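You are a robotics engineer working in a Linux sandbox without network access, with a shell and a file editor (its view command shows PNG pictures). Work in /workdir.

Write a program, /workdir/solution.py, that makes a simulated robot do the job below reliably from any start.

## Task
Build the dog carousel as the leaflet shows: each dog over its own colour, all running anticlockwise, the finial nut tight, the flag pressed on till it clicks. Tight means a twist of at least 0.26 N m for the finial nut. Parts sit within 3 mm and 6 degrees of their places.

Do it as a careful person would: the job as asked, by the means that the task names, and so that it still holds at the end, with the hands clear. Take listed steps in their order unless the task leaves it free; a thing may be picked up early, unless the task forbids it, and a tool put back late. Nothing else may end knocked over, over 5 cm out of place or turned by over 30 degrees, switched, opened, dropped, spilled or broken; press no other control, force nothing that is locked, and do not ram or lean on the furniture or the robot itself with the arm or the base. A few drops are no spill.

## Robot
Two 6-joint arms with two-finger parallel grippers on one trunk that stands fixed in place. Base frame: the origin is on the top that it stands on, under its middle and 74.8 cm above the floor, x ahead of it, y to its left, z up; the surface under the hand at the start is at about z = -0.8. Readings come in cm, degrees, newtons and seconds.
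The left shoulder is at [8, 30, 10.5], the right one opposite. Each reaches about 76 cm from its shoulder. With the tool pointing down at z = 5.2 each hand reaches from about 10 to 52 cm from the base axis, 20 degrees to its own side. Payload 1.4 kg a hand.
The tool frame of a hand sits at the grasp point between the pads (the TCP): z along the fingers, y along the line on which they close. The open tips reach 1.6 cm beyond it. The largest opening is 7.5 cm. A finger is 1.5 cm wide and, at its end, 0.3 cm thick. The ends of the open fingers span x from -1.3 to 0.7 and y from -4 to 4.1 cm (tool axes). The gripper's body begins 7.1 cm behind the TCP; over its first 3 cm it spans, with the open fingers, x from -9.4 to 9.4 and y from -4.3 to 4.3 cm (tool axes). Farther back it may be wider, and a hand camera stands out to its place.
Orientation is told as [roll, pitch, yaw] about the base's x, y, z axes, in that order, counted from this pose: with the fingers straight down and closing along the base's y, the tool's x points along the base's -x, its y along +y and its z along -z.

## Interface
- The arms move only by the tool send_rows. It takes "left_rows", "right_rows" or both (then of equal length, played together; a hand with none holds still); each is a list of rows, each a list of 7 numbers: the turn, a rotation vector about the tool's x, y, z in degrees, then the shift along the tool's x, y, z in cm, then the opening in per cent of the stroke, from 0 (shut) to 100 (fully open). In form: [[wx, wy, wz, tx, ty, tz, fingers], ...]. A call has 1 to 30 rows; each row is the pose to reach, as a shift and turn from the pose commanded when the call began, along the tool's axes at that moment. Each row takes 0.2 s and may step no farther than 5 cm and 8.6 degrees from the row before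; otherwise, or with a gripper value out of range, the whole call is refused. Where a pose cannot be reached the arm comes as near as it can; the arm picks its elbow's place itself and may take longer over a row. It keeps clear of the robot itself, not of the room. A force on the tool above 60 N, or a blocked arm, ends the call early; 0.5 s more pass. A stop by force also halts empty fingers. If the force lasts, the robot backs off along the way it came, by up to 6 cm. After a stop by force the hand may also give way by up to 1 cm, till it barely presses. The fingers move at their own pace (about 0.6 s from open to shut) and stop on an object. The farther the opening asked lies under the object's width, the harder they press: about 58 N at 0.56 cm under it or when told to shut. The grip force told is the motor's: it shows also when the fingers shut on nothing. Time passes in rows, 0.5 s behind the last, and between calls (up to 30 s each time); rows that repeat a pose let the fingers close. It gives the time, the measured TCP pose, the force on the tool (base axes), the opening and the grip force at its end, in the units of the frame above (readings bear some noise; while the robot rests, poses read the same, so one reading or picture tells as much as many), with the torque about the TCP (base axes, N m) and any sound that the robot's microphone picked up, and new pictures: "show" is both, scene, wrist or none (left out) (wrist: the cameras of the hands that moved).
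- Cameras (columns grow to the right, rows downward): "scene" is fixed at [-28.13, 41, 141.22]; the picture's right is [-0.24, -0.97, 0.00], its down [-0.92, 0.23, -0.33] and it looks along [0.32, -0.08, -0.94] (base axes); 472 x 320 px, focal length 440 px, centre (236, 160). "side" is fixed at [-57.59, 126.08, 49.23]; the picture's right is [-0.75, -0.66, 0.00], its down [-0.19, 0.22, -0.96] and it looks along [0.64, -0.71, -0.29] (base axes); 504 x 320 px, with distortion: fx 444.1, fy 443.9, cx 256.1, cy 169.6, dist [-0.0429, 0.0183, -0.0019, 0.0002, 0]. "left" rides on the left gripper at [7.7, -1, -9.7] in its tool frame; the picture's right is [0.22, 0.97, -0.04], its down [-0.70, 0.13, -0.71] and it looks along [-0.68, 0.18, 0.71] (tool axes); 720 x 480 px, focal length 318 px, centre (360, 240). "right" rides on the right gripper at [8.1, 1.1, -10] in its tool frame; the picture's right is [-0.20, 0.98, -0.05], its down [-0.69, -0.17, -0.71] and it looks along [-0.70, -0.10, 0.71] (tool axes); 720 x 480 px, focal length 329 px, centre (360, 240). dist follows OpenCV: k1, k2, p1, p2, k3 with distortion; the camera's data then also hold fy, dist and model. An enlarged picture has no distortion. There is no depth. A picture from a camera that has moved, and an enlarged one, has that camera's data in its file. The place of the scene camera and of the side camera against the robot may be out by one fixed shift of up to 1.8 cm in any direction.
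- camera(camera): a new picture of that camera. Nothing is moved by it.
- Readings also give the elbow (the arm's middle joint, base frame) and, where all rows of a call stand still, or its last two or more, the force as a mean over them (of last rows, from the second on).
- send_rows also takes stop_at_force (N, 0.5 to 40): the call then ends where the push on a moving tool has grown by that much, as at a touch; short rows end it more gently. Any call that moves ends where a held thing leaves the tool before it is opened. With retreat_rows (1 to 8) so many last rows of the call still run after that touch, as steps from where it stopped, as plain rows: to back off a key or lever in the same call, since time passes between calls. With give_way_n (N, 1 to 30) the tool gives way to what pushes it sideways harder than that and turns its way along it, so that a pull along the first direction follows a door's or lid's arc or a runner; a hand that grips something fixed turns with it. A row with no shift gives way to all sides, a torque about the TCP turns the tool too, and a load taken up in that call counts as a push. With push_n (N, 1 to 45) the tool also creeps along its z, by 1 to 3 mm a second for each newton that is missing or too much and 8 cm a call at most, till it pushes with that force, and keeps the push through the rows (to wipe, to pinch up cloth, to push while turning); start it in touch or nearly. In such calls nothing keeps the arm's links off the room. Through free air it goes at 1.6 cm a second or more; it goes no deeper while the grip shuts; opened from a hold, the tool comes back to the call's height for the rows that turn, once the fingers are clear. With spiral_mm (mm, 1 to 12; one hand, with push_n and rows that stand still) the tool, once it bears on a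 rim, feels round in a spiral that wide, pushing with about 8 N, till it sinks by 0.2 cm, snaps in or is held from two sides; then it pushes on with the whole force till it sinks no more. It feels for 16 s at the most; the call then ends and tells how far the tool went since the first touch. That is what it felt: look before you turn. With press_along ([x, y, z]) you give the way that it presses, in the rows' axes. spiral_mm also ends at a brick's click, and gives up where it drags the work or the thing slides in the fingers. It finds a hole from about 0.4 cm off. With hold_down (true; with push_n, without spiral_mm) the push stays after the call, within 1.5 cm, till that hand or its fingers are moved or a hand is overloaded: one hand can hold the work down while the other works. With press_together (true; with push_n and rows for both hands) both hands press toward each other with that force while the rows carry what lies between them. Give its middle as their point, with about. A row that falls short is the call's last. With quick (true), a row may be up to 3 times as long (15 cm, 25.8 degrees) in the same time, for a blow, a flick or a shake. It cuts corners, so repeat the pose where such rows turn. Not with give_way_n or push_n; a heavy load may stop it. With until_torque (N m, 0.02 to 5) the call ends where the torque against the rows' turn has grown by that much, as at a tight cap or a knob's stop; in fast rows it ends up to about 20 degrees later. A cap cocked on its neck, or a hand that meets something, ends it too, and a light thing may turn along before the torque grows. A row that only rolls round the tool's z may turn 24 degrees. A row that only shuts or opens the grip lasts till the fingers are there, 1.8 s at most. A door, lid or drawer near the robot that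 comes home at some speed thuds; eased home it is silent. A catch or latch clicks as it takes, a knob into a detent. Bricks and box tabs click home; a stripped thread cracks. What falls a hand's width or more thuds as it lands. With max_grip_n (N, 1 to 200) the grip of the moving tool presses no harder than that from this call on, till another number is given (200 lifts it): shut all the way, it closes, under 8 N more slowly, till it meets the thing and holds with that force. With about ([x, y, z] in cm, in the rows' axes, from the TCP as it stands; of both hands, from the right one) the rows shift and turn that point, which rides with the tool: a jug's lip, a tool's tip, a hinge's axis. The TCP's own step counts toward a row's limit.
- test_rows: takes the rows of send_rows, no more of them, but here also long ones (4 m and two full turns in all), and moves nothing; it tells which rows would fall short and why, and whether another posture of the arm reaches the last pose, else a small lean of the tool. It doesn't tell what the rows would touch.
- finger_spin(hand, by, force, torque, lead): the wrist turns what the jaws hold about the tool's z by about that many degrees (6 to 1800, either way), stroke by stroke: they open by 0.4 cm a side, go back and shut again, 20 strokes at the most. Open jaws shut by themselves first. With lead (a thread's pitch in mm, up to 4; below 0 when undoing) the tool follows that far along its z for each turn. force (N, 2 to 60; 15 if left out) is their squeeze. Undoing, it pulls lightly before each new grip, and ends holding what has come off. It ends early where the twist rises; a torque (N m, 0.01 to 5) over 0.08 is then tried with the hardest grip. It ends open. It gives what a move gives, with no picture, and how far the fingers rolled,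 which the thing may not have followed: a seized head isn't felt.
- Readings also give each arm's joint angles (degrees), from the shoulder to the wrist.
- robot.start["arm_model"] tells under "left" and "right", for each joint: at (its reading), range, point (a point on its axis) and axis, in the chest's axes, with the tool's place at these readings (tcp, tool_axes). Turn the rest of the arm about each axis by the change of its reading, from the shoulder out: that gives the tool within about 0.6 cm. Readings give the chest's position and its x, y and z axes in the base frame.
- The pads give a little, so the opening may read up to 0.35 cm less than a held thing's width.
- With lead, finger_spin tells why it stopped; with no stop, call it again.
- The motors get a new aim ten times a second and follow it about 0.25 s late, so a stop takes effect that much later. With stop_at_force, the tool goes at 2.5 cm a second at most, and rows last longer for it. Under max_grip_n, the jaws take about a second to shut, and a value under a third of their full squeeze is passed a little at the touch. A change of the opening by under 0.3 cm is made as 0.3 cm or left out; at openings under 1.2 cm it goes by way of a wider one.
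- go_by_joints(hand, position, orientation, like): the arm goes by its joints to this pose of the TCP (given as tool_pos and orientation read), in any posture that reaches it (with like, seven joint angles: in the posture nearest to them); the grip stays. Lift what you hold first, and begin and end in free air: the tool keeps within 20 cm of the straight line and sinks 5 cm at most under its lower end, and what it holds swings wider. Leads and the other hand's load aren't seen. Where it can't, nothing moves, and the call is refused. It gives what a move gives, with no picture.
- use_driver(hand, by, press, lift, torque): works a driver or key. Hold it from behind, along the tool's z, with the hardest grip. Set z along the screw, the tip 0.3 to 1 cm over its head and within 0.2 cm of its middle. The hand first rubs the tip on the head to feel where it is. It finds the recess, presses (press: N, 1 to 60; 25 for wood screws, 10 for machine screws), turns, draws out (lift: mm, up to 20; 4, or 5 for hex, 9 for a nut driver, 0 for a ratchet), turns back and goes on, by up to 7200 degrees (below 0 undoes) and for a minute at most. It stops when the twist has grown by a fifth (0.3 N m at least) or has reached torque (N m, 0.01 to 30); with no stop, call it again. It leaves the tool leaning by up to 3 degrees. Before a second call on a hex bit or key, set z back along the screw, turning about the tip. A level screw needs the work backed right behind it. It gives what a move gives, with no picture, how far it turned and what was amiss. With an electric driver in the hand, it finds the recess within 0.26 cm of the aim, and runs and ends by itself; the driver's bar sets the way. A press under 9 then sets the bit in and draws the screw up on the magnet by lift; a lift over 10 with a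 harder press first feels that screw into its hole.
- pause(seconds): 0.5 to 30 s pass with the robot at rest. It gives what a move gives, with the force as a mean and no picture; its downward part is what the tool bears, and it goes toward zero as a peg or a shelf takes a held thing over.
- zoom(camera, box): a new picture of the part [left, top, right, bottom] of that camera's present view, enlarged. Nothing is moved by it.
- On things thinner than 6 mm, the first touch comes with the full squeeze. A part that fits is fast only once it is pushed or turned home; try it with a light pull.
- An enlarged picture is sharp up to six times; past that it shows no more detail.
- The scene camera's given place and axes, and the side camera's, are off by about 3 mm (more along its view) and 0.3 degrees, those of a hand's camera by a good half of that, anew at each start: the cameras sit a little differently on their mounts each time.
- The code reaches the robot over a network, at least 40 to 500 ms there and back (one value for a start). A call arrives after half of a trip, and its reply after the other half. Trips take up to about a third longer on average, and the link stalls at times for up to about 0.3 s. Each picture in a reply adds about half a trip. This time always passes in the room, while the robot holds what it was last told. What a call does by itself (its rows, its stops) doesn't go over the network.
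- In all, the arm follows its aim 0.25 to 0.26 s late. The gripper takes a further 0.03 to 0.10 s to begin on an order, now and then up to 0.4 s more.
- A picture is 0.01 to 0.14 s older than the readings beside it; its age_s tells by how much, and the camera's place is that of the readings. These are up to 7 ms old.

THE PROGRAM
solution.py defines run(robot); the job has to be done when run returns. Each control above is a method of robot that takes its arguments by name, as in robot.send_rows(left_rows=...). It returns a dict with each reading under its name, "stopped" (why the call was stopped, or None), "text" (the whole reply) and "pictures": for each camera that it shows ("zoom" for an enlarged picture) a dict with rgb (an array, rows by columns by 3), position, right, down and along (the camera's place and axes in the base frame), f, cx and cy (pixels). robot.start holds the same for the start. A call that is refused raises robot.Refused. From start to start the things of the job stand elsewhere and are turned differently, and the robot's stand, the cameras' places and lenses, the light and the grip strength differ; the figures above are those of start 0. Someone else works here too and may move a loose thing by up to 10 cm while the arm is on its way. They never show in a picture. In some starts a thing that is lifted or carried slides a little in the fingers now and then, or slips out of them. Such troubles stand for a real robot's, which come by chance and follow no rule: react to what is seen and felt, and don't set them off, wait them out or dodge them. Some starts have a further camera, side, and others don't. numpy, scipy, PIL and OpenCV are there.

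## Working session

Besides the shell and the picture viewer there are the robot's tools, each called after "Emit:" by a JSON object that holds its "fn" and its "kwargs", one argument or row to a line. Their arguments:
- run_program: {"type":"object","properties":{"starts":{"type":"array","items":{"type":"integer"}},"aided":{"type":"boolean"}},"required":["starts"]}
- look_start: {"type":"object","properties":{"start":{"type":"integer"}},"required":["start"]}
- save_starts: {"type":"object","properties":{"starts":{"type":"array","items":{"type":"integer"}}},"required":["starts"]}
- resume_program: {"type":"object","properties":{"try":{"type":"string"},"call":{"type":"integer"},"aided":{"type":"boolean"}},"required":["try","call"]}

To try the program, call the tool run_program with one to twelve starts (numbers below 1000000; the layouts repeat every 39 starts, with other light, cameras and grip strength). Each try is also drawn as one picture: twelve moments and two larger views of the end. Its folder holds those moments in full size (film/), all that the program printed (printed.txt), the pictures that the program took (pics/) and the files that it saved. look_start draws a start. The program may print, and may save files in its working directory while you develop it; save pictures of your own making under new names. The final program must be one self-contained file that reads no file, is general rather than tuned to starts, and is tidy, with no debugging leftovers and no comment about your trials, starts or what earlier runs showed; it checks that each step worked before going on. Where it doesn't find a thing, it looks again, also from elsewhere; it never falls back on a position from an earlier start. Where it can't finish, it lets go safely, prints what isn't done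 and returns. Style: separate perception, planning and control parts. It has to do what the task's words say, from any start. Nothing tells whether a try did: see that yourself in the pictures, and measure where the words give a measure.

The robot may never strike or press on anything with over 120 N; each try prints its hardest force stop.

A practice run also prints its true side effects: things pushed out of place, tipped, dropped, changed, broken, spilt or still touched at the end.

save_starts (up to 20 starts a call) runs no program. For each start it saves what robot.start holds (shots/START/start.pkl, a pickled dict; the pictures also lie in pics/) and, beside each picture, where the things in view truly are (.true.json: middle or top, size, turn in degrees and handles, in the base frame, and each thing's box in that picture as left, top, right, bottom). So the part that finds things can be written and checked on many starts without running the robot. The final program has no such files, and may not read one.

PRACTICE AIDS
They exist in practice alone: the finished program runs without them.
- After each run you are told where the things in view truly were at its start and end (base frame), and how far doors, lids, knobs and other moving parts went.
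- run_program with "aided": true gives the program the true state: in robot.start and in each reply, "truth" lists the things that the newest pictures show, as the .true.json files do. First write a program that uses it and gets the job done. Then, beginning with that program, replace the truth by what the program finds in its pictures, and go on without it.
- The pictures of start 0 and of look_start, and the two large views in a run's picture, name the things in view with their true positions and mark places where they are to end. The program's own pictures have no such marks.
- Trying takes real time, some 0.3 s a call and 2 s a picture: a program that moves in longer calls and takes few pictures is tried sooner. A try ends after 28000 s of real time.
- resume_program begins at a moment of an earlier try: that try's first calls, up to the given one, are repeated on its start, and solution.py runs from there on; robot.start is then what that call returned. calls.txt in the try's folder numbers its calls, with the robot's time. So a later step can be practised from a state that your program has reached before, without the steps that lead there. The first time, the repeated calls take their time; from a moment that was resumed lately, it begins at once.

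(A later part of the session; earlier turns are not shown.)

```bash
cd /workdir && cat src/c_vision.py
```

```text
# ======================================================================================
# Perception: taking pictures and measuring with them
# ======================================================================================

SEARCH_ORDER = ("deck", "ceiling", "roof", "column", "rack", "foot", *DOGS, "nut", "flag", "pole")
ARM_ERROR = np.array([0.3, 0.3, 0.3, 0.2, 0.2, 0.2])
VIEW_ERROR = np.array([0.4, 0.4, 1.0, 0.5, 0.5, 0.5])
ARM_BLUR = 2.5  # by so much an arm that is not calibrated may hide more than its readings say
GRIP_PLAY = np.array([1.0, 2.0, 1.0, 0.12, 0.08, 0.12])
GRIP_SLIDE = np.array([3.0, 12.0, 3.0, 0.7, 0.15, 0.7])
SEAT_PLAY = {"pole": [1.5, 1.5, 0, 0.04, 0.04, 0.1], "flag": [3, 3, 10, 0.04, 0.04, 0.2],
             **dict.fromkeys(DOGS, [2, 2, 6, 0.12, 0.12, 0.2])}
SNUG = [0.3, 0.3, 0, 0.03, 0.03, 0.2]
SEEN, CLEARLY_SEEN = 0.33, 0.7  # shares of the edges of a thing that are found in a picture


class Calibration:
    """Kalman filter for what an arm's readings leave out: joint offsets, base shift, camera shift, survey scale."""

    def __init__(self, arm, pivot, scale_spread):
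        self.arm, self.pivot, self.state = arm, pivot, np.zeros(13)
        self.covariance = np.diag([1, 1, 1, 4, 3, 4.5, 1.5, 1.5, 1, 0.17, 0.17, 0.17, scale_spread]) ** 2

    def _tool(self, state, joints):
        tool = shifted(self.arm.nominal.forward(joints + state[:6]) @ pose(state[9:12]), state[6:9])
        return shifted(tool, state[12] * (tool[:3, 3] - self.pivot))

    def expected(self, joints):
        """The tool pose that the hand camera should tell, and its derivative by the state."""
        tool = self._tool(self.state, joints)
        return tool, np.stack([twist(self._tool(self.state + e, joints), tool) * 1e3 for e in np.eye(13) / 1e3], 1)

    def doubt(self, slope):
        return slope @ self.covariance @ slope.T + np.diag(ARM_ERROR ** 2)

    def update(self, joints, seen, information):
        tool, slope = self.expected(joints)
        gain = self.covariance @ slope.T @ np.linalg.inv(self.doubt(slope) + np.linalg.inv(information + 1e-3 * np.eye(6)))
        self.state = self.state + gain @ twist(seen, tool)
        self.covariance = self.covariance - gain @ slope @ self.covariance
        self.arm.kinematics.offsets = self.state[:6]
        self.arm.kinematics.base = self.arm.nominal.base + self.state[6:9]


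class Eyes:
    def __init__(self, robot, world, arms):
        self.robot, self.world, self.arms = robot, world, arms
        self.cameras = robot.start["pictures"]
        scene = self.cameras["scene"]
        self.overhead = Picture.told(scene)
        self.palettes = {"scene": Palette.from_whites(scene["rgb"]), **{arm.name: Palette() for arm in arms}}
        self.table_colours = {arm.name: np.zeros((0, 3)) for arm in arms}
        self.album = []

    def scene(self, earlier=None):
        """A sharp picture from the scene camera and the mask of what the arms hide; earlier fills that in."""
        whole = self.robot.camera(camera="scene")["pictures"]["scene"]
        height, width = np.array(whole["rgb"].shape[:2]) / 3
        tiles = [self._zoom("scene", [x * width, y * height, (x + 1) * width, (y + 1) * height])
                 for x in range(3) for y in range(3)]
        picture = Picture(stitched(whole, tiles, 3), self.palettes["scene"], self.overhead)
        hidden = covered(picture, np.vstack([arm.spheres(ARM_BLUR) for arm in self.arms]))
        if earlier:
            other, other_hidden = earlier
            both, fill = ~hidden & ~other_hidden, hidden & ~other_hidden
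            picture.rgb[fill] = other.rgb[fill] * np.median((picture.rgb[both] + 1) / (other.rgb[both] + 1), 0)
            hidden &= other_hidden
        return picture, hidden

    def hand(self, arm, around=None):
        """A picture from a hand camera, enlarged to show just the given points."""
        tool = arm.where()
        if around is None:
            data = self.robot.camera(camera=arm.name)["pictures"][arm.name]
        else:
            data = self._enlarged(arm.name, tool @ arm.lens, around)
        screen = np.vstack([other.screen() for other in self.arms])
        return Picture(data, self.palettes[arm.name], tool @ arm.lens, [Link(tool[:3, 3], ARM_ERROR)], screen)

    def glance(self, parts):
        """A picture from the scene camera, enlarged to show just these things."""
        data = self._enlarged("scene", self.overhead, self.world.outline(*parts))
        screen = np.vstack([arm.screen(1.5) for arm in self.arms])
        link = Link(parts[0].where()[:3, 3], [0.1, 0.1, 0.1, 0.15, 0.15, 0])
        return Picture(data, self.palettes["scene"], self.overhead, [link], screen)

    def _enlarged(self, camera, frame, points):
        whole, local = self.cameras[camera], place(inverse(frame), points)
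        centre = np.array([whole["cx"], whole["cy"]], float)
        flat = np.clip(whole["f"] * local[:, :2] / np.maximum(local[:, 2:], 0.1) / centre, -1, 1)
        half = np.clip(np.ptp(flat, axis=0).max() / 2 + 0.03, 1 / 6, 0.99)
        middle = 1 + np.clip((flat.min(0) + flat.max(0)) / 2, half - 1, 1 - half)
        return self._zoom(camera, [*(middle - half) * centre, *(middle + half) * centre])

    def _zoom(self, camera, box):
        return self.robot.zoom(camera=camera, box=[float(v) for v in box])["pictures"]["zoom"]

    def figures(self, links):
        """Figures of all known parts. links maps parts and arms to their links; what they move is fitted."""
        return {part: Figure(part.kind, part.where(), self.world.scale, links.get(part.parent, []) + links.get(part, []),
                             part in links or part.parent in links)
                for part in self.world.all() if part.known()}

    def lay_out(self, picture, hidden):
        """Finds the deck, the table's colour, the leaflets, the loose parts and what else lies about."""
        world = self.world
        deck = Search(picture, world.table, (5, -40), (65, 85), hidden).deck(world.scale, 0.03)
        if deck is None:
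            return False
        world.deck.put(deck.now())
        world.resize(deck.size())
        middle = deck.now()[:3, 3]
        before = middle + [r * heading(a) for r in range(9, 24, 2) for a in range(90, 271, 6)]
        colours = picture.sample(picture.project(before)[0][None])[0]
        picture.palette.table = np.median(colours[np.argsort(hue_of(colours)[1])[len(colours) // 4:]], 0)
        search = self.search(picture, hidden)
        world.fixtures, unseen = search.leaflets(middle)
        self.find(search)
        world.clutter = [search.clutter(), *unseen]
        world.area = cv2.convexHull(np.float32([part.where()[:2, 3] + 4 * heading(a)[:2]
                                                for part in world.things() for a in range(0, 360, 45)]))[:, 0]
        return True

    def search(self, picture, hidden=None):
        middle = self.world.deck.where()[:2, 3] if self.world.area is None else self.world.area.mean(0)
        if hidden is None:
            hidden = covered(picture, np.vstack([arm.screen(0) for arm in self.arms]))
        search = Search(picture, self.world.table, middle - [55, 60], middle + [35, 60], hidden)
        search.walls = self.world.fixtures
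        return search

    def find(self, search):
        """Looks for the things whose places are unknown: on the table, and on the deck if they were over it."""
        world = self.world
        search.take(self.figures({}).values())
        for part in [part for kind in SEARCH_ORDER for part in world.all(kind) if part.frame is None]:
            if part is world.deck:
                figure = self._find_deck(search)
            elif part is world.rack:
                holes = [pole.frame[:3, 3] / world.scale for pole in world.on(part)]
                figure = holes and search.rack(world.scale, np.array(holes))
            else:
                fell = part.last is not None and part.last[2, 3] > world.table + DECK_TOP
                levels = world.table + world.scale * np.array([0, DECK_TOP][:1 + fell])
                figure = next(filter(None, (search.part(part.kind, world.scale, level, part.mistaken, part.last)
                                            for level in levels)), None)
            if figure:
                part.put(figure.now())
                search.take(f for f in self.figures({part: []}).values() if f.fitted)

    def _find_deck(self, search):
        world = self.world
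        lids = world.built("roof") or world.built("ceiling")
        if not lids:
            return search.deck(world.scale, 0)
        lid = search.part(lids[0].kind, world.scale, world.table + lids[0].frame[2, 3])
        return lid and Figure("deck", pose([*lid.now()[:2, 3], world.table], world.deck.last[:3, :3]), world.scale)

    def check(self, picture, parts):
        """Forgets the places of those things that a picture should show but does not. Tells whether all are there."""
        gone = False
        for part in [part for part in parts if part is not self.world.rack or self.world.on(part)]:
            figures = self.figures({part: [sliding(part.kind, part.where(), self.world.scale, 2, 0.2)]}).values()
            fit = Fit([picture], list(figures))
            fit.set_state(0 * fit.state())
            fit.refine((4, 2.5))
            if sum(figure.expected for figure in figures) > 25 and support_of(figures) < 0.6 * SEEN:
                part.lose()
                gone = True
        return not gone

    def calibrate(self, calibration):
        """Takes one look with a hand camera at the known things, and learns from it where the hand truly is."""
        arm = calibration.arm
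        tool, slope = calibration.expected(arm.joints)
        picture = self.hand(arm)
        picture.frame, picture.links = tool @ arm.lens, [Link(tool[:3, 3], np.linalg.cholesky(1.5 * calibration.doubt(slope)))]
        self._balance(arm, picture)
        figures = list(self.figures({part: [] for part in self.world.on(None) if part is not self.world.rack}).values())
        Fit([picture], figures).explore(5, 1500).refine((10, 6, 4))
        tool, loose = moved(tool, picture.links), 10 * ARM_ERROR
        picture.rest([Link(tool[:3, 3], loose)])
        fit = Fit([picture], figures).refine((4, 3, 2.5))
        but_one = sorted(figures, key=lambda figure: figure.expected - figure.found)[:-1]
        if not any(sum(figure.found for figure in some) >= 80 and support_of(some) > least
                   for some, least in ((figures, 0.5), (but_one, CLEARLY_SEEN))):
            return False
        calibration.update(arm.joints, moved(tool, picture.links), fit.information / np.outer(loose, loose))
        picture.rest([])
        self.album.append(picture)
        return True

    def _balance(self, arm, picture):
        """Sets a hand camera's colour balance so that the table looks as it does to the scene camera."""
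        clutter, table = self.world.clutter[0], self.palettes["scene"].table
        pixels, depth = picture.project(clutter.plan.point(np.argwhere(clutter.apart > 3)[::7], self.world.table))
        raw = picture.sample(pixels[None])[0][picture.shows(pixels) & (depth > 3)] / picture.palette.gain
        raw = raw[(raw.max(1) > 0.55 * picture.level) & (raw.max(1) < 250)]
        seen = self.table_colours[arm.name] = np.vstack([self.table_colours[arm.name], raw / raw.sum(1, keepdims=True)])
        if len(seen) > 20:
            palette = self.palettes[arm.name] = Palette(table / np.median(seen, 0), table)
            picture.rgb, picture.palette = picture.rgb * palette.gain / picture.palette.gain, palette

    def adopt(self, calibration):
        """Takes over the camera shift and the true scale that a calibration has found."""
        factor, pivot = 1 / (1 + calibration.state[12]), calibration.pivot

        def true(frame):
            return shifted(frame, (factor - 1) * (frame[:3, 3] - pivot))

        calibration.arm.lens = shifted(calibration.arm.lens, calibration.state[9:12])
        self.overhead = true(self.overhead)
        self.world.resize(self.world.scale * factor)
        for item in self.album + [part for part in self.world.on(None) if part.known()]:
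            item.frame = true(item.frame)

    def review(self):
        """Makes the loose parts' poses exact with the pictures of the calibration, which show them from many sides."""
        for part in self.world.on(None):
            views = [(p, *p.project(part.where()[:3, 3])) for p in self.album if part.known()]
            near = sorted((view for view in views if view[0].shows(view[1], 25) and view[2] > 5), key=lambda v: v[2])
            if near:
                self.identify(part, [view[0] for view in near[:5]])
        self.album = []

    def identify(self, part, pictures):
        """Settles from near views whether a thing on the table is the part, and how it lies."""
        frame, scale = part.where(), self.world.scale
        guesses = self._headings(part)
        support = self._refit(part, guesses, pictures, 0.25)
        if part in self.world.parts and (support < 0.55 or frame[2, 2] < 0.95):
            spot = pictures[0].project(place(frame, middle_of(part.kind) * scale))[0]
            on_deck = self.world.outline(part)[:, 2].min() > self.world.table + DECK_TOP / 2
            level = self.world.table + on_deck * DECK_TOP * scale
            guesses = [part.where()] + [g for _, g in self.search(pictures[0]).guesses(part.kind, scale, [spot], level)[:4]]
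            support = self._refit(part, guesses, pictures, 0.25)
        part.sure = support > SEEN

    def locate(self, part, pictures, doubt=0.4):
        """The pose of a part in terms of the arm that took the first picture, or None if it is not where it was."""
        base = part.parent or part
        if self._refit(base, [base.where()], pictures, doubt) < SEEN:
            base.lose()
            return None
        if part.parent and not self.inspect(part, pictures):
            part.sure = False
            return None
        return inverse(pictures[0].links[0].motion()) @ part.where()

    def inspect(self, part, pictures, guesses=()):
        """Measures how a part sits on the deck or in the rack. Tells whether it was seen."""
        def links(frame):
            return {part.parent: [], part: [Link(frame[:3, 3], SEAT_PLAY.get(part.kind, SNUG))]}

        support, figures = self._fit(part, [part.where(), *guesses], pictures, links, 1)
        if support > SEEN:
            part.put(figures[part].now(), part.parent)
        return support > SEEN

    def orient(self, dogs, pictures):
        """Finds by the colours of the mounted dogs whether the deck has turned far."""
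        deck, angles, score = self.world.deck, np.arange(-180, 180, 3), 0.0
        for dog, picture in itertools.product(dogs, pictures):
            body = place(dog.frame, np.linspace([-1.5, 0, 1.5], [1.5, 0, 1.5], 9) * self.world.scale)
            pixels = picture.project(np.array([place(deck.where() @ spin(angle), body) for angle in angles]))[0]
            like = picture.palette.likeness(PAINT[dog.kind], *picture.colours(picture.sample(pixels)))
            score = score + (like * picture.shows(pixels)).mean(1) ** 2
        deck.put(deck.where() @ spin(angles[score.argmax()] * (abs(angles[score.argmax()]) > 6)))

    def register(self, picture, spread):
        """Corrects a picture's camera pose by the deck, leaving it this spread. Tells whether it shows the deck."""
        deck, pivot = self.world.deck, picture.links[0].pivot
        picture.links = [Link(deck.where()[:3, 3], VIEW_ERROR)]
        shown = self._fit(deck, [deck.where()], [picture], lambda _: {deck: []}, 5)[0] > SEEN
        picture.frame, picture.links = picture.now() if shown else picture.frame, [Link(pivot, spread)]
        return shown

    def measure(self, part, pictures, doubt):
        """Fits the held part and the deck together. Gives the motion from there to the arm's terms, or None."""
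        world, arm, carrier = self.world, part.parent, self.world.carrier(part.kind)

        def links(_):
            return {carrier: [Link(carrier.where()[:3, 3], SEAT_PLAY.get(carrier.kind, SNUG))], arm: pictures[0].links,
                    world.deck: [sliding("deck", world.deck.where(), world.scale, 1.5 * doubt, 0.15 * doubt)],
                    part: [Link.along(arm.where() @ pose(PAD), doubt * GRIP_PLAY)]}

        support, figures = self._fit(part, self._headings(part)[:1 + (doubt > 1)], pictures, links, 3)
        whole = support_of([figures[thing] for thing in [world.deck, *world.built()]])
        if min(support, whole, 1.5 * figures[carrier].support()) < SEEN:
            return None
        to_arm = inverse(pictures[0].links[0].motion())
        part.put(to_arm @ figures[part].now(), arm)
        for thing in (world.deck, carrier):
            thing.put(figures[thing].now(), thing.parent)
        return to_arm

    def find_in_hand(self, part, pictures):
        """Fits by itself a held part that may have slid far in the fingers."""
        arm = part.parent

        def links(_):
            return {arm: pictures[0].links, part: [Link.along(arm.where() @ pose(PAD), GRIP_SLIDE)]}

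        support, figures = self._fit(part, self._headings(part), pictures, links, 5)
        if support > SEEN:
            part.put(inverse(pictures[0].links[0].motion()) @ figures[part].now(), arm)

    def _headings(self, part):
        """The part's pose, and for a dog also the pose with head and tail exchanged."""
        middle = middle_of(part.kind) * self.world.scale
        return [part.where()] + [part.where() @ turned_about(np.eye(4), middle, 180 * UP)] * (part.kind in DOGS)

    def _refit(self, part, guesses, pictures, doubt):
        """Fits a thing on the table anew. Gives the share of its edges that were found."""
        def links(frame):
            angle = 50 * doubt / max(SHAPES[part.kind][0][0].bound, 2.5)
            return {part: [sliding(part.kind, frame, self.world.scale, angle, doubt)]}

        support, figures = self._fit(part, guesses, pictures, links, 3)
        if support > SEEN:
            part.put(figures[part].now())
        return support

    def _fit(self, part, guesses, pictures, links, rounds):
        """Fits a part from several guesses of its pose. Gives the support and the figures of the best fit.

        Where the fit is poor it is tried anew without a search, then with one for the part alone, then with its hand.
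        """
        results, frame = [], part.frame
        retries = [(guesses[0], 0, depth) for depth in range(1 + bool(part.parent) + bool(part.holder()))]
        for guess, roaming, depth in [(guess, rounds, 0) for guess in guesses] + retries:
            if not roaming and max(result[0] for result in results) > CLEARLY_SEEN:
                break
            part.put(guess, part.parent)
            figures = self.figures(links(guess))
            fit = Fit(pictures, list(figures.values()))
            fit.set_state(0 * fit.state())
            fit.explore(roaming, 500).refine()
            if depth:
                fit.explore(4, 500 * depth, figures[part].links[-depth:]).refine()
            support = support_of([figures[thing] for thing in [part] + self.world.on(part)])
            results.append((support - 0.05 * (guess is not guesses[0]), figures, fit, fit.state()))
        support, figures, fit, state = max(results, key=lambda result: result[0])
        fit.set_state(state)
        part.frame = frame
        return support, figures
```

```bash
cd /workdir && cat src/c_fit.py; cat exp/dbg.py exp/lim.py exp/askew.py
```

```text
# ======================================================================================
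# Perception: fitting the shapes to pictures
# ======================================================================================

def hue_of(rgb):
    """Hue (degrees), saturation and value of colours."""
    r, g, b = rgb[..., 0], rgb[..., 1], rgb[..., 2]
    value = np.maximum(np.maximum(r, g), b)
    saturation = (value - np.minimum(np.minimum(r, g), b)) / (value + 6.0)
    return np.degrees(np.arctan2(0.866 * (g - b), r - (g + b) / 2)), saturation, value


def ramp(x, zero, one):
    return np.clip((x - zero) / (one - zero), 0.0, 1.0)


class Palette:
    """One camera's colour balance, and the colour of the table top under it."""

    def __init__(self, gain=(1, 1, 1), table=None):
        self.gain, self.table = np.float32(gain) / np.float32(np.mean(gain)), table

    @classmethod
    def from_whites(cls, rgb):
        rgb = np.float32(rgb).reshape(-1, 3)
        rgb = rgb[rgb.max(1) < 250]
        return cls(1 / np.median(rgb[rgb.min(1) >= np.percentile(rgb.min(1), 92)], 0))

    def bare(self, hue, saturation):
        """How much (0 to 1) colours look like the table top."""
        if self.table is None:
            return 0 * hue
        own_hue, own, _ = hue_of(self.table)
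        return np.exp(-((wrap(hue - own_hue) * own / 3.0) ** 2 + ((saturation - own) / 0.1) ** 2) ** 2)

    def likeness(self, paint, hue, saturation, value, dull=1.0):
        """How well (0 to 1) colours suit a paint.

        value is 1 at the picture's usual brightness; dull is 0 where they are too bright for the table.
        """
        name = list(PAINTS)[paint]
        own_hue, tolerance, own = PAINTS[name]
        if name == "stripes":
            return np.maximum(*(self.likeness(PAINT[p], hue, saturation, value) for p in ("red", "cream")))
        if name == "dark":
            return ramp(value, 0.8, 0.35)
        if not tolerance:
            like = ramp(saturation, own + 0.28, own + 0.12) * ramp(value, 0.25, 0.5 if name == "steel" else 0.75)
        else:
            like = np.exp(-(wrap(hue - own_hue) / tolerance) ** 2) * ramp(value, 0.05, 0.2)
            like = like * ramp(saturation, 0.45 * own, 0.82 * own)
        if name == "wood":
            return like * ramp(saturation, own + 0.3, own + 0.15) * (1 - 0.5 * self.bare(hue, saturation))
        return like * (1 - 0.85 * dull * self.bare(hue, saturation))


class Picture:
    """A picture with its camera. frame is where the camera is believed to be; links tell how that may be off."""

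    def __init__(self, data, palette, frame=None, links=(), screen=None):
        self.rgb = np.asarray(data["rgb"], np.float32) * palette.gain
        self.f, self.centre = float(data["f"]), np.array([data["cx"], data["cy"]], float) - 0.5
        self.frame = self.told(data) if frame is None else frame
        self.palette, self.links = palette, list(links)
        self.screen = None if screen is None else np.column_stack([place(inverse(self.frame), screen[:, :3]), screen[:, 3]])
        self.size = np.array(self.rgb.shape[1::-1])
        self.level = max(float(np.percentile(self.rgb[::8, ::8].max(-1), 70)), 40.0)

    @staticmethod
    def told(data):
        axes = np.stack([data["right"], data["down"], data["along"]], 1)
        return pose(data["position"], Rotation.from_matrix(axes).as_matrix())

    def now(self):
        return moved(self.frame, self.links)

    def rest(self, links):
        """Takes the fitted pose for the believed one, with new links."""
        self.frame, self.links = self.now(), links

    def hides(self, points):
        return screened(np.zeros(3), place(inverse(self.now()), points), self.screen)

    def project(self, points):
        local = place(inverse(self.now()), points)
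        return self.centre + self.f * local[..., :2] / np.maximum(local[..., 2:], 0.1), local[..., 2]

    def rays(self, pixels):
        flat = (np.asarray(pixels, float) - self.centre) / self.f
        return np.concatenate([flat, np.ones(flat.shape[:-1] + (1,))], -1) @ self.now()[:3, :3].T

    def on_level(self, pixels, z):
        eye, rays = self.now()[:3, 3], self.rays(pixels)
        return eye + rays * (z - eye[2]) / np.minimum(rays[..., 2:], -1e-3)

    def shows(self, pixels, border=3):
        return ((pixels >= border) & (pixels <= self.size - 1 - border)).all(-1)

    def colours(self, rgb):
        hue, saturation, value = hue_of(rgb)
        return hue, saturation, value / self.level

    def sample(self, pixels):
        pixels = pixels.astype(np.float32)
        return cv2.remap(self.rgb, pixels[..., 0], pixels[..., 1], cv2.INTER_LINEAR, borderMode=cv2.BORDER_REPLICATE)


def screened(eye, points, spheres):
    """Which points are hidden from eye by the spheres (rows of x, y, z, radius)."""
    if spheres is None or not len(points):
        return np.zeros(len(points), bool)
    far = np.linalg.norm(points - eye, axis=1, keepdims=True)
    centres = spheres[:, :3] - eye
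    along = (points - eye) / far @ centres.T
    return (((centres ** 2).sum(1) - along ** 2 < spheres[:, 3] ** 2) & (along > 2.5) & (along < far)).any(1)


def covered(picture, spheres):
    """Mask of the pixels that spheres cover."""
    width, height = picture.size
    grid = np.stack(np.meshgrid(np.linspace(0, width, 120), np.linspace(0, height, 80)), -1).reshape(-1, 2)
    eye = picture.now()[:3, 3]
    mask = screened(eye, eye + 500 * picture.rays(grid), spheres).reshape(80, 120)
    return cv2.resize(np.float32(mask), (width, height)) > 0.3


class Link:
    """An unknown small motion (turn about a pivot, shift, growth) with a Gaussian prior: spread @ N(0, 1)."""

    def __init__(self, pivot, spread):
        spread = np.asarray(spread, float)
        spread = np.diag(spread) if spread.ndim == 1 else spread
        spread = np.vstack([spread, np.zeros((7 - len(spread), spread.shape[1]))])
        self.pivot, self.spread = np.array(pivot, float), spread[:, np.abs(spread).sum(0) > 0]
        self.state = np.zeros(self.spread.shape[1])

    @classmethod
    def along(cls, frame, spread):
        """A link whose spread is told in the axes of a frame."""
        return cls(frame[:3, 3], np.kron(np.eye(2), frame[:3, :3]) * spread)

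    def value(self):
        return self.spread @ self.state

    def motion(self):
        v = self.value()
        return shifted(turned_about(np.eye(4), self.pivot, v[:3]), v[3:6])

    def effect(self, points):
        """Derivative of the points' places by the state."""
        arm = points - self.pivot - self.value()[3:6]
        return (np.cross(np.radians(self.spread[:3].T), arm[:, None]).transpose(0, 2, 1) + self.spread[3:6]
                + arm[:, :, None] * self.spread[6])


def moved(frame, links):
    for link in reversed(links):
        frame = link.motion() @ frame
    return frame


class Figure:
    """A part as it is expected in pictures. One that is not fitted only hides what lies behind it."""

    def __init__(self, kind, frame, scale, links=(), fitted=True):
        self.kind, self.frame, self.scale, self.links, self.fitted = kind, frame, scale, list(links), fitted
        self.expected = self.found = self.merit = 0

    def now(self):
        return moved(self.frame, self.links)

    def size(self):
        return self.scale * (1 + sum(link.value()[6] for link in self.links))

    def support(self):
        """The share of its expected edges that the last fit found."""
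        return self.found / max(self.expected, 8)

    def surfaces(self, eye):
        frame, size = self.now(), self.size()
        local = place(inverse(frame), eye) / size
        return [(surface, offset, local - offset, frame, size) for surface, offset in SHAPES[self.kind]]


def cast(figures, eye, rays):
    """Depth, paint and figure index of what each ray meets first."""
    depth, paint, owner = np.full(len(rays), np.inf), np.full(len(rays), NOTHING), np.full(len(rays), -1)
    directions = unit(rays)
    for index, figure in enumerate(figures):
        for surface, offset, local, frame, size in figure.surfaces(eye):
            middle = place(frame, (surface.middle + offset) * size) - eye
            near = np.flatnonzero(middle @ middle - (directions @ middle) ** 2 < (surface.bound * size) ** 2)
            if len(near):
                t, colour = surface.hit(local, rays[near] @ frame[:3, :3] / size)
                closer = t < depth[near]
                depth[near[closer]], paint[near[closer]], owner[near[closer]] = t[closer], colour[closer], index
    return depth, paint, owner


class Edges:
    """The visible borders between different paints that the figures should show in a picture."""

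    def __init__(self, picture, figures):
        self.picture, self.figures = picture, figures
        eye = picture.now()[:3, 3]
        local, tangents, owner = [], [], []
        for index, figure in enumerate(figures):
            for surface, offset, own_eye, frame, _ in figure.surfaces(eye) if figure.fitted else []:
                step = np.clip(6 * norm(own_eye - surface.middle) / picture.f, 0.06 + surface.bound / 100, 0.35)
                points, along = surface.edges(own_eye, step)
                local.append(points + offset)
                tangents.append(along @ frame[:3, :3].T)
                owner.append(np.full(len(points), index))
        self.local, self.owner, tangents = np.vstack(local), np.concatenate(owner), np.vstack(tangents)
        points = self.points()
        pixels, depth = picture.project(points)
        keep = np.flatnonzero(picture.shows(pixels) & (depth > 2))
        keep = keep[~picture.hides(points[keep])]
        along = unit(picture.project(points[keep] + 0.01 * tangents[keep])[0] - pixels[keep])
        normal = along[:, ::-1] * [1, -1]
        apart = np.maximum(1.3, 0.03 * picture.f / depth[keep])[:, None]
        (d0, p0, o0), (d1, p1, o1) = (cast(figures, eye, picture.rays(pixels[keep] + s * apart * normal)) for s in (-1, 1))
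        front = np.maximum(*(cast(figures, eye, picture.rays(pixels[keep] + s * apart * normal))[0] for s in (-0.4, 0.4)))
        good = (p0 != p1) & (front > depth[keep] - 0.05) & ((o0 == self.owner[keep]) | (o1 == self.owner[keep]))
        self.local, self.owner = self.local[keep[good]], self.owner[keep[good]]
        self.normal, self.paints = normal[good], np.stack([p0, p1], 1)[good]

    def points(self):
        out = np.zeros_like(self.local)
        for index in np.unique(self.owner):
            figure = self.figures[index]
            out[self.owner == index] = place(figure.now(), self.local[self.owner == index] * figure.size())
        return out

    def linearised(self, links):
        """Pixels of the edge points, their depths, and the pixels' derivatives by all states."""
        points = self.points()
        pixels, depth = self.picture.project(points)
        blocks = []
        for link in links:
            sign = np.array([link in f.links for f in self.figures], float)[self.owner] - (link in self.picture.links)
            blocks.append(link.effect(points) * sign[:, None, None])
        motion = self.picture.now()[:3, :3].T @ np.concatenate(blocks, 2)
        lean = (pixels - self.picture.centre)[:, :, None]
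        return pixels, depth, (self.picture.f * motion[:, :2] - lean * motion[:, 2:]) / depth[:, None, None]

    def contrast(self, candidates, blur):
        """For sets of edge pixels, how well the paints on both sides of the edges suit the picture."""
        shrink = max(1.0, blur / 1.5)
        small = cv2.resize(self.picture.rgb, None, fx=1 / shrink, fy=1 / shrink, interpolation=cv2.INTER_AREA)
        colours = self.picture.colours(small)
        maps = np.zeros((len(PAINT) + 1,) + small.shape[:2], np.float32)
        for paint in np.unique(self.paints[self.paints != NOTHING]):
            like = self.picture.palette.likeness(paint, *colours).astype(np.float32)
            maps[paint] = cv2.GaussianBlur(like, (0, 0), 0.7 * blur / shrink)
        pick, pixels = candidates
        total = 0.0
        for sign in (-1, 1):
            at = ((pixels + sign * blur * self.normal[pick] + 0.5) / shrink).astype(int)
            x, y = np.clip(at[..., 0], 0, small.shape[1] - 1), np.clip(at[..., 1], 0, small.shape[0] - 1)
            total = total + sign * (maps[self.paints[pick, 1], y, x] - maps[self.paints[pick, 0], y, x])
        return total.mean(-1)

    def search(self, pixels, reach):
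        """Offset along its normal, and strength (0 to 1), of the best border near each edge pixel."""
        span = int(reach) + 4
        offsets = np.arange(-span, span + 1)
        line = pixels[:, None] + offsets[:, None] * self.normal[:, None]
        side = (self.normal[:, ::-1] * [1, -1])[:, None]
        rgb = sum(self.picture.sample(line + k * side) for k in (-1.5, 0, 1.5)) / 3
        smooth = ndimage.gaussian_filter1d(rgb, 0.7, axis=1)
        change = smooth[:, 4:-2] - smooth[:, 2:-4]
        change = change - 0.5 * change.mean(-1, keepdims=True)
        slope = np.linalg.norm(change, axis=-1)
        colours = self.picture.colours(smooth)
        like = np.zeros((2,) + rgb.shape[:2])
        for k, paint in itertools.product((0, 1), np.unique(self.paints[self.paints != NOTHING])):
            rows = self.paints[:, k] == paint
            like[k, rows] = self.picture.palette.likeness(paint, *(c[rows] for c in colours))
        before = np.where(self.paints[:, :1] == NOTHING, 1 - 0.6 * like[1], like[0])[:, :-6]
        after = np.where(self.paints[:, 1:] == NOTHING, 1 - 0.6 * like[0], like[1])[:, 6:]
        strength = slope ** 2 / (slope ** 2 + (0.05 * self.picture.level) ** 2) * np.sqrt(before * after + 0.003)
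        peak = (slope[:, 1:-1] >= slope[:, :-2]) & (slope[:, 1:-1] >= slope[:, 2:])
        score = strength[:, 1:-1] * peak * slope[:, 1:-1] ** 0.3 * np.exp(-0.7 * (offsets[4:-4] / reach) ** 2)
        rows, best = np.arange(len(pixels)), score.argmax(1) + 1
        left, top, right = (slope[rows, best + k] for k in (-1, 0, 1))
        fraction = np.clip(0.5 * (right - left) / np.maximum(2 * top - left - right, 1e-6), -0.5, 0.5)
        return offsets[best + 3] + fraction, strength[rows, best] * peak[rows, best - 1]


class Fit:
    """Moves links until the figures' edges lie on those in the pictures."""

    def __init__(self, pictures, figures):
        self.pictures, self.figures = pictures, figures
        self.links = list({id(k): k for item in pictures + figures for k in item.links}.values())
        self.cuts = np.cumsum([len(link.state) for link in self.links])
        self.information = np.zeros((self.cuts[-1],) * 2)

    def state(self):
        return np.concatenate([link.state for link in self.links])

    def set_state(self, state):
        for link, part in zip(self.links, np.split(state, self.cuts[:-1])):
            link.state = part.copy()

    def edges(self):
        return [e for e in (Edges(p, self.figures) for p in self.pictures) if len(e.owner) >= 4]

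    def explore(self, rounds, count, only=()):
        """Random search within the priors of all links or of some, from coarse to fine, for where the colours agree."""
        random, root = np.random.default_rng(0), np.eye(self.cuts[-1])
        if only:
            chosen = np.concatenate([[link in only] * len(link.state) for link in self.links])
            root = np.diag(np.where(chosen, 1.5, 0.02))
            self.set_state(np.where(chosen, 0.0, self.state()))
        for _ in range(rounds):
            state, views = self.state(), self.edges()
            steps = np.vstack([0 * state, random.normal(size=(count, len(state))) @ root.T])
            score, scatter = -0.002 * ((state + steps) ** 2).sum(1), 0.0
            for edges in views:
                pixels, _, slope = edges.linearised(self.links)
                pick = random.permutation(len(pixels))[:200]
                shifts = (slope[pick] @ steps.T).transpose(2, 0, 1)
                scatter = max(scatter, shifts.std())
                blur = float(np.clip(0.3 * shifts.std(), 1.5, max(0.25 * pixels.std(0).max(), 1.5)))
                score = score + edges.contrast((pick, pixels[pick] + shifts), blur) / len(views)
            best = steps[np.argsort(-score)[:30]]
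            self.set_state(state + best[0])
            if scatter < 3.0:
                break
            away = best - best[0]
            root = np.linalg.cholesky(0.5 * away.T @ away / len(best) + 0.02 * root @ root.T)
        return self

    def refine(self, reaches=(8, 5, 3, 2.5)):
        """Robust least squares on the distances to the borders found near the expected edges."""
        for reach in reaches:
            views, start = self.edges(), self.state()
            for figure in self.figures:
                figure.expected = figure.found = 0
            if not views:
                break
            rows, misses, weights, slack, noise = [], [], [], [], []
            for edges in views:
                pixels, depth, slope = edges.linearised(self.links)
                fine = np.hypot(1.0, 0.015 * edges.picture.f / depth)
                miss, strength = edges.search(pixels, reach * float(np.median(fine)))
                rows.append((edges.normal[:, :, None] * slope).sum(1))
                misses.append(miss)
                weights.append(strength)
                slack.append(fine)
                noise.append(0.35 * fine * max(1.0, math.sqrt(strength.sum() / 40)))
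            rows, miss, strength, slack, noise = (np.concatenate(x) for x in (rows, misses, weights, slack, noise))
            step = 0 * start
            for width in np.geomspace(0.8 * reach, max(0.2 * reach, 0.6), 6):
                left = (miss - rows @ step) / slack
                weight = strength / (1 + (left / width) ** 2) ** 2 / noise ** 2
                self.information = rows.T @ (weight[:, None] * rows)
                step = np.linalg.solve(self.information + np.eye(len(start)), rows.T @ (weight * miss) - start)
            self.set_state(start + step)
            agree = (np.abs(miss - rows @ step) < 1.3 * slack) & (strength > 0.2)
            owner = np.concatenate([edges.owner for edges in views])
            for index, figure in enumerate(self.figures):
                figure.expected, figure.found = int((owner == index).sum()), int(agree[owner == index].sum())
        return self


def support_of(figures):
    return sum(figure.found for figure in figures) / max(sum(figure.expected for figure in figures), 8)


def sliding(kind, frame, scale, angle, distance):
    """The freedom of a thing to slide and turn on the table."""
    pivot = place(frame, middle_of(kind) * scale)
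    return Link(pivot, [0, 0, 0 if is_round(kind, frame) else angle, distance, distance, 0])


import sys, pickle, time, io, base64, zlib, traceback, os
np.set_printoptions(precision=2, suppress=True, linewidth=220)
G = globals()
OUT = G.get("OUT", "")


class Tap:
    def __init__(s, robot, n=0):
        s.r, s.n, s.start, s.Refused, s.log, s.t0, s.c0 = robot, n, robot.start, robot.Refused, [], time.time(), time.process_time()
        s.f = open(OUT + "log.txt", "w", 1); s.g = open(OUT + "moves.txt", "w", 1)

    def __getattr__(s, name):
        def call(**kw):
            r = getattr(s.r, name)(**kw); s.n += 1
            s.log.append((s.n, name, kw, {k: v for k, v in r.items() if k not in ("pictures", "scene", "left", "right", "side", "zoom")}))
            extra = [l for l in r["text"].split("\n") if l and not l.startswith(("left_", "right_", "chest", "time_s")) and "f, cx and cy" not in l and "joints allow" not in l]
            if extra and name not in ("camera", "zoom"): say("  >", name, " | ".join(extra)[:300])
            return r
        return call


def say(*a):
    print(f"[{TAP.n} {time.time() - TAP.t0:.0f}s c{time.process_time() - TAP.c0:.0f}]", *a, file=TAP.f)


class Pk(pickle.Pickler):
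    def persistent_id(s, o):
        if isinstance(o, Tap): return "TAP"
        if isinstance(o, type) and G.get(o.__name__) is o and o.__module__ == Tap.__module__: return o.__name__


class Up(pickle.Unpickler):
    def persistent_load(s, k): return G[k]


def dump(o, name):
    b = io.BytesIO(); Pk(b).dump(o); open(OUT + name, "wb").write(zlib.compress(b.getvalue(), 1))


def undump(b): return Up(io.BytesIO(zlib.decompress(b))).load()


def overlay(p, figs, text=""):
    im = np.ascontiguousarray(np.clip(p.rgb[..., ::-1] * 150 / p.level, 0, 255).astype(np.uint8))
    if any(f.fitted for f in figs):
        e = Edges(p, figs)
        if len(e.owner):
            u = p.project(e.points())[0]; m, st = e.search(u, 5)
            for a, b, c in zip(u, m, st):
                cv2.circle(im, tuple(np.round(a * 16).astype(int).tolist()), 16, (0, 255, 0) if abs(b) < 1.8 and c > .2 else (0, 0, 255) if c > .2 else (255, 0, 255), -1, cv2.LINE_AA, 4)
    cv2.putText(im, text, (4, 18), 0, .6, (0, 255, 255), 2)
    return im


def hook(cls, name, before=None, after=None):
    cls = G.get(cls); f = getattr(cls, name, None)
    if f is None: return
    def g(s, *a, **k):
        m = before(s, *a, **k) if before else None
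        r = f(s, *a, **k)
        if after: after(s, m, r, *a, **k)
        return r
    setattr(cls, name, g)


LAST = {}
hook("Fit", "refine", after=lambda s, m, r, *a: LAST.update(fit=s))


def shot(tag):
    fit = LAST["fit"]
    for k, p in enumerate(fit.pictures[:3]):
        cv2.imwrite(f"{OUT}o{TAP.n:04d}_{tag}_{k}.jpg", overlay(p, fit.figures, f"{TAP.n} {tag}"), [1, 88])


def sup(f): return f"{f.found}/{f.expected}"
def at(F): return f"{F[:3, 3]}y{bearing(F[:3, 0]):.0f}" + (f"t{angle_between(F[:3, 2], UP):.1f}" if F[2, 2] < .99999 else "")
def snap(tag): return lambda s, *a, **k: dump((BUILDER, a, k), f"s{TAP.n:04d}_{tag}.pk")
def mv(m): return "None" if m is None else f"{m.arm.name} w{m.width:.1f} lean{angle_between(m.tool[:3, 2], -UP):.0f} q{m.arm.kinematics.joints(m.tool).round()} drop{m.drop:.1f} c{m.cost:.1f} {'' if m.final else 'RELAY ' + at(m.target)}{'' if m.push is None else f'PUSH {m.push}'}"


def _lay(s, m, r, p, hidden):
    say("layout", r, f"scale {s.world.scale:.3f}", "missing", [q.kind for q in s.world.all() if q.frame is None], "deck", at(s.world.deck.where()) if r else "")
    cv2.imwrite(f"{OUT}o{TAP.n:04d}_layout.jpg", overlay(p, list(s.figures({None: []}).values())))
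hook("Eyes", "lay_out", after=_lay)
def _cal(s, m, r, c):
    F = LAST["fit"].figures; say("look", c.arm.name, r, sum(f.found for f in F), f"{support_of(F):.2f}", c.arm.joints.round(), c.state[:12], f"{100 * c.state[12]:.2f}%"); shot("cal")
hook("Eyes", "calibrate", after=_cal)
def _fit(s, m, r, part, guesses, ps, *a):
    F = r[1]; who = sys._getframe(2).f_code.co_name; own = [F[p] for p in [part] + s.world.on(part)]
    msg = f"  {who} {part.kind} {r[0]:.2f} n{sum(f.expected for f in own)} g{len(guesses)} p{len(ps)} d{twist(F[part].now(), moved(part.where(), ps[0].links if who == 'measure' else []))}"
    if who == "measure": msg += f" deck {sup(F[s.world.deck])}{twist(F[s.world.deck].now(), s.world.deck.frame)[2:5]}" + (f" pole {sup(F[s.world.carrier(part.kind)])}" if part.kind in DOGS + ("flag",) else "")
    if who == "inspect" and part.parent is s.world.deck: msg += f" seat{twist(F[part].now(), s.world.seat(part))[[2, 5]]}"
    elif ps[0].links: msg += f" hand{ps[0].links[0].value()[3:6]}"
    say(msg); LAST["fit"] = Fit(ps, list(F.values())); shot(who.strip("_")[:3] + "_" + part.kind)
hook("Eyes", "_fit", after=_fit)
hook("Builder", "aim", snap("aim"))
hook("Builder", "sight", snap("sight"))
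def _adv(s, part):
    say("== ADVANCE", part.kind, "held" if part.holder() else part.parent.kind if part.parent else ""); dump(s, f"k{TAP.n:04d}_{part.kind}.pk")
    if G.get("STOP") and STOP(s, part): raise KeyboardInterrupt
hook("Builder", "advance", _adv)
hook("Builder", "choose", lambda s, part, move: say("plan", part.kind, at(part.where()), mv(move)))
hook("Part", "lose", lambda s: say("!! LOSE", s.kind, sys._getframe(2).f_code.co_name, "sure" if s.sure else ""))
hook("Eyes", "find", lambda s, search: [p for p in s.world.all() if p.frame is None], lambda s, m, r, search: say("  find", *[f"{p.kind} {at(p.where()) if p.known() else None}" for p in m]))
hook("Arm", "press", after=lambda s, m, r, tools, forces, *a, **k: say(f"  press {np.ravel(forces)[-1]:.0f} F{s.force} T{s.torque} err{twist(s.where(), tools[-1])[2:]}", r or ""))
hook("Arm", "shut", after=lambda s, m, r, *a: say("  shut", s.width, s.reply.get(s.name + "_grip_force")))
hook("Arm", "lower", lambda s, *a, **k: TAP.n, lambda s, m, r, *a, **k: say(f"  lower {TAP.n - m} calls, short {r:.2f} F{s.force}"))
hook("Mover", "watcher", after=lambda s, m, r, arm, point, *a, **k: say("  watcher", r and (r.joints.round(), (r.where() @ r.lens)[:3, 3] - point)))
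hook("Builder", "trim", lambda s: (say("== ADVANCE trim"), dump(s, f"k{TAP.n:04d}_trim.pk")))
hook("Scout", "audit", after=lambda s, m, r, dogs: say("  audit", *[f"{d.kind} {s.world.skew(d):.1f}" for d in dogs]))
hook("Trouble", "__init__", lambda s, *a: say("!! TROUBLE", *a))
hook("Arm", "line", lambda s, tool, *a, **k: LAST.update(line=tool), lambda *a, **k: LAST.update(line=None))
def _send(s, m, r, aims, **k):
    T = LAST.get("line")
    print(TAP.n, s.name[0], len(aims), "at", s.where()[:3, 3], "trail", twist(s.aim, s.reading)[3:], "err", twist(s.where(), T) if T is not None else "", "F", s.force, "T", s.torque, "w", s.width, file=TAP.g)
hook("Arm", "send", after=_send)
hook("Builder", "__init__", lambda s, robot: G.update(BUILDER=s))

plain_run = run


def go_on(B):
    try:
        for end in ("ceiling", None)[bool(B.world.built("ceiling") or B.world.all("ceiling")[0].parent):]: B.assemble(end); B.trim()
    except Trouble as t: print("Giving up", t)
    B.retire(); print(B.undone())


def run(robot):
    global TAP, BUILDER
    TAP = Tap(robot, G.get("RESUME_AT", 0))
    import faulthandler, resource; faulthandler.enable(TAP.f)
    try:
        if "RESUME" in G:
            BUILDER = undump(base64.b64decode(RESUME)); G.get("resumed", go_on)(BUILDER)
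        else:
            G.get("main", plain_run)(TAP)
    except KeyboardInterrupt: pass
    except Exception:
        say(traceback.format_exc()); print(traceback.format_exc()[-400:])
    finally:
        say("END"); dump(BUILDER, f"k{TAP.n:04d}_end.pk"); pickle.dump(TAP.log, open(OUT + "calls.pkl", "wb"))
        print(f"calls {TAP.n} wall {time.time() - TAP.t0:.0f} cpu {time.process_time() - TAP.c0:.0f} MB {resource.getrusage(resource.RUSAGE_SELF).ru_maxrss // 1024}")
TR = [0]
hook("Builder", "recover", lambda s, part: TR.__setitem__(0, TR[0] + 1))
def STOP(B, part): return time.time() - TAP.t0 > 6000 or TR[0] >= 12
_seat, _askew = World.seat, Builder.askew
OFF = {"green": 12, "red": -9, "orange": 7}
World.seat = lambda s, part: _seat(s, part) @ spin(OFF.get(part.kind, 0) * (part.parent is not s.deck))
Builder.askew = lambda s, part, limit: _askew(s, part, limit) and (part.kind == "green" or bool(s.world.built("ceiling")))
```

```bash
cd /workdir && cat dev/ld.py dev/why.py dev/resight.py dev/ed.py dev/build.py dev/yaw.py dev/aud.py dev/fin.py; ls; ls shots | tr '\n' ' '; ls -d */0* | tail -30; df -h . | tail -1
```

```text
exec(open('/workdir/dev/lib.py').read().replace("exec(open('/workdir/exp/base.py').read().replace('def run(','def xrun('))","import pickle,time;DOWN=POINTING_DOWN"))
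OUT='/tmp/x/';exec(compile(open('/workdir/exp/dbg.py').read(),'/workdir/exp/dbg.py','exec'))
class _R: start=None;Refused=Exception
TAP=Tap(_R);TAP.f=sys.stdout
def load(f):
    global BUILDER
    o=undump(open(glob.glob(f)[0],'rb').read());BUILDER=o[0] if isinstance(o,tuple) else o;return o
import json
def repic(d,n,B):
    """the hand picture of call n, with the arms set as they were"""
    L=pickle.load(open(d+'/calls.pkl','rb'))
    for k,name,kw,r in L:
        if k>=n: break
        for A in B.arms:
            if A.name+'_rows' in kw: A._read(r)
    P=[c[0] for c in L if c[1] in('camera','zoom')];f=sorted(glob.glob(d+'/pics/*.png'),key=lambda f:int(f.split('/')[-1].split('_')[0]))[P.index(n)-len(P)];data=json.load(open(f[:-4]+'.json'));data['rgb']=cv2.imread(f)[...,::-1]
    class R:
        def camera(s,camera):return {'pictures':{camera:data}}
    B.eyes.robot=R();return B.eyes.hand(B.arms[kw['camera']=='right'])
exec(open('/workdir/dev/ld.py').read())
def why(B,part,swing=0.0,force=0.0,top=6):
    P,world=B.planner,B.world;frame=part.where();own=blocks_of(part.kind,frame,world.scale)
    pinches=ASTRIDE if force and part.kind=='flag' else PINCHES[part.kind]
    for arm in B.arms:
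        R=[]
        for tools,width,dis in grips(part.kind,frame,world.scale,pinches):
            stages=[tools,backed(tools,APPROACH),shifted(tools,LIFT*UP)]+clockwise(tools,frame[:3,3],np.linspace(0,swing,int(swing/30)+1) if force else [])
            st=np.array([strain(arm.kinematics,s,force*(k>2)) for k,s in enumerate(stages)]);wide=min(width+OPEN_BY,STROKE);sp=P.space(arm,wide,part,below=1.0)
            Q,M=arm.kinematics.solve(tools);Mm=np.min([arm.kinematics.solve(s)[1] for s in stages],0)
            o1=Space(arm.body,own,world.table,wide).gaps(Q,.5);o2=Space(arm.body,own,-np.inf,width).gaps(Q,.5);g=np.min([sp.gaps(arm.kinematics.solve(s)[0],1.5) for s in stages],0)
            for k in range(len(tools)):
                bad=np.isinf(st[:,k]).sum()*.3+max(2.5-Mm[k],0)*.1+max(.03-o1[k,[0]+list(range(2,o1.shape[1]))].min(),0)+max(-.2-o2[k,2:].min(),0)+max(.25-g[k].min(),0)
                R.append((bad,f"  bad {bad:.2f} w{width:.1f} lean{angle_between(tools[k,:3,2],-UP):.0f} q{Q[k].round()} m{Mm[k]:.0f} st{st[:,k].round(1)} own{o1[k,2:].min():.2f},{o2[k,2:].min():.2f} self{g[k,1]:.2f} blk{g[k,2:].min():.2f}@{g[k,2:].argmin()}"))
        print(arm.name,part.kind,at(frame));[print(r[1]) for r in sorted(R)[:top]]
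exec(open('/workdir/dev/ld.py').read())
import functools,random,io
@functools.cache
def idx(d):
    L=pickle.load(open(d+'/calls.pkl','rb'));return [c[0] for c in L if c[1] in('camera','zoom')],sorted(glob.glob(d+'/pics/*.png'),key=lambda f:int(f.split('/')[-1].split('_')[0]))
def data(d,n):
    P,F=idx(d);f=F[P.index(n)-len(P)];x=json.load(open(f[:-4]+'.json'));x['rgb']=cv2.imread(f)[...,::-1];return x
def resight(f,reg=True):
    d,n=os.path.dirname(f),int(os.path.basename(f)[1:5]);B,a,k=load(f)
    class R:
        def camera(s,camera):return {'pictures':{camera:data(d,n+1)}}
        def zoom(s,camera,box):return {'pictures':{'zoom':data(d,n+2)}}
    B.eyes.robot=R();B.scout.undisturbed=lambda:True
    if not reg:B.eyes.register=lambda *a:True
    TAP.f=io.StringIO()
    try:r=Builder.sight(B,*a)[0]@a[0].frame;r=(r,r@inverse(a[0].frame))
    except Trouble as t:r=None
    return r,TAP.f.getvalue(),a[0].kind
dump=lambda *a:None
def P(f): return f if "/" in f else "/workdir/src/"+f
def edit(f,*pairs):
    f=P(f)
    s=open(f).read()
    for a,b in zip(pairs[::2],pairs[1::2]):
        assert s.count(a)==1,(f,a,s.count(a))
        s=s.replace(a,b)
    open(f,'w').write(s)
def between(f,a,b,new):
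    f=P(f)
    s=open(f).read();assert s.count(a)==1,(a,s.count(a));i=s.index(a);j=s.index(b,i+1) if b else len(s)
    open(f,'w').write(s[:i]+new+s[j:])
"""build.py [--final] [--resume file.pk] [extra.py ...]"""
import sys,glob,base64,re
a=sys.argv[1:];s=''.join(open(f).read() for f in sorted(glob.glob('/workdir/src/*.py')))
if a[:1]!=['--final']:
    s+=open('/workdir/exp/dbg.py').read()
    if a[:1]==['--resume']:
        n=int(re.search(r'/[ks](\d+)_',a[1])[1]);s+=f"\nRESUME_AT={n}\nRESUME={base64.b64encode(open(a[1],'rb').read())!r}\n";a=a[2:];print('resume at',n)
    for f in a:s+='\n\n'+open(f).read()
compile(s,'solution.py','exec');open('/workdir/solution.py','w').write(s)
"""yaw.py DIR.. : true yaw errors of the dogs over time, and final placement errors"""
import pickle,sys,numpy as np
DOGS=("red","orange","yellow","green","blue","purple")
for d in sys.argv[1:]:
    L=pickle.load(open(d+'/calls.pkl','rb'));last={};hist={k:[] for k in DOGS}
    for n,name,kw,r in L:
        T={t['name']:t for t in r.get('truth') or []}
        if 'carousel deck' not in T: continue
        D=T['carousel deck']
        for k,c in enumerate(DOGS):
            t=T.get(c+' card dog')
            if not t: continue
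            p=np.array(t['centre'])-D['centre']
            if np.hypot(*p[:2])>7 or p[2]>0.5: continue
            e=(t['yaw']-D['yaw']-60*k+180)%360-180
            if not hist[c] or abs(e-hist[c][-1][1])>1.7: hist[c].append((n,round(e,1)))
    print(d)
    for c in DOGS: print('  ',c,*[f"{n}:{e:g}" for n,e in hist[c][-9:]])
"""audit readings against the truth"""
import pickle,sys,re,os,numpy as np
DOGS=("red","orange","yellow","green","blue","purple");E=[]
for d in sys.argv[1:]:
    if not os.path.exists(d+'/calls.pkl'):continue
    L=pickle.load(open(d+'/calls.pkl','rb'))
    for line in open(d+'/log.txt'):
        if '  audit' not in line:continue
        m=int(line[1:].split()[0]);w=line.split('audit')[1].split();got=dict(zip(w[::2],map(float,w[1::2])));tr={}
        for n,name,kw,r in L:
            if n>m:break
            T={t['name']:t for t in r.get('truth') or []}
            for k,c in enumerate(DOGS):
                if 'carousel deck' in T and c+' card dog' in T:tr[c]=(T[c+' card dog']['yaw']-T['carousel deck']['yaw']-60*k+180)%360-180
        print(d[5:],m,*[f"{c[0]} {got[c]:.1f}/{tr[c]:.0f}" for c in DOGS if c in tr]);E+=[got[c]-tr[c] for c in DOGS[:5] if c in tr]
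print('rms',np.std(E).round(2),'mean',np.mean(E).round(2),np.sort(np.abs(E))[-8:].round(1))
"""final true errors: per socket pole (tangential, radial), dog (tangential, radial, yaw)"""
import pickle,sys,os,numpy as np
DOGS=("red","orange","yellow","green","blue","purple")
for d in sys.argv[1:]:
    if not os.path.exists(d+'/calls.pkl'):continue
    P={};Dg={}
    for n,name,kw,r in pickle.load(open(d+'/calls.pkl','rb')):
        T=r.get('truth') or [];D=next((t for t in T if t['name']=='carousel deck'),None)
        if not D:continue
        for t in T:
            p=np.array(t['centre'])-D['centre'];R=np.hypot(*p[:2]);a=(np.degrees(np.arctan2(p[1],p[0]))-D['yaw']+90+30)%360;k=int(a//60)
            if 4.5<R<6.5 and p[2]<0:
                if 'pole' in t['name']:P[k]=(np.radians(a%60-30)*R,R)
                if 'dog' in t['name']:Dg[k]=(np.radians(a%60-30)*R,R,(t['yaw']-D['yaw']-60*k+180)%360-180)
    if len(Dg)<5:continue
    R=np.mean([v[1] for v in P.values()])
    print(d[5:],'poles',*[f"{10*v[0]:.0f},{10*(v[1]-R):.0f}" for k,v in sorted(P.items())],' dogs',*[f"{10*v[0]:.0f},{10*(v[1]-R):.0f},{v[2]:.0f}°" for k,v in sorted(Dg.items())])
dev
exp
m
pics
runs
shots
solution.py
src
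start0
v
0 1 10 101 109 11 119 12 13 14 15 16 17 18 19 2 20 21 22 24 25 26 27 28 29 3 30 31 32 33 34 35 36 37 38 39 4 41 44 5 50 55 6 62 7 70 8 80 83 89 9 runs/031_start3
runs/031_start4
runs/031_start6
runs/031_start7
runs/031_start8
runs/032_start0
runs/032_start12
runs/032_start13
runs/032_start15
runs/032_start16
runs/032_start17
runs/032_start18
runs/032_start19
runs/032_start2
runs/032_start20
runs/032_start21
runs/032_start7
runs/033_start13
runs/033_start16
runs/033_start17
runs/033_start20
runs/033_start21
runs/033_start22
runs/033_start24
runs/033_start25
runs/033_start26
runs/033_start27
runs/033_start28
runs/033_start62
shots/0
/dev/vda        252G   28G   54G  34% /
```

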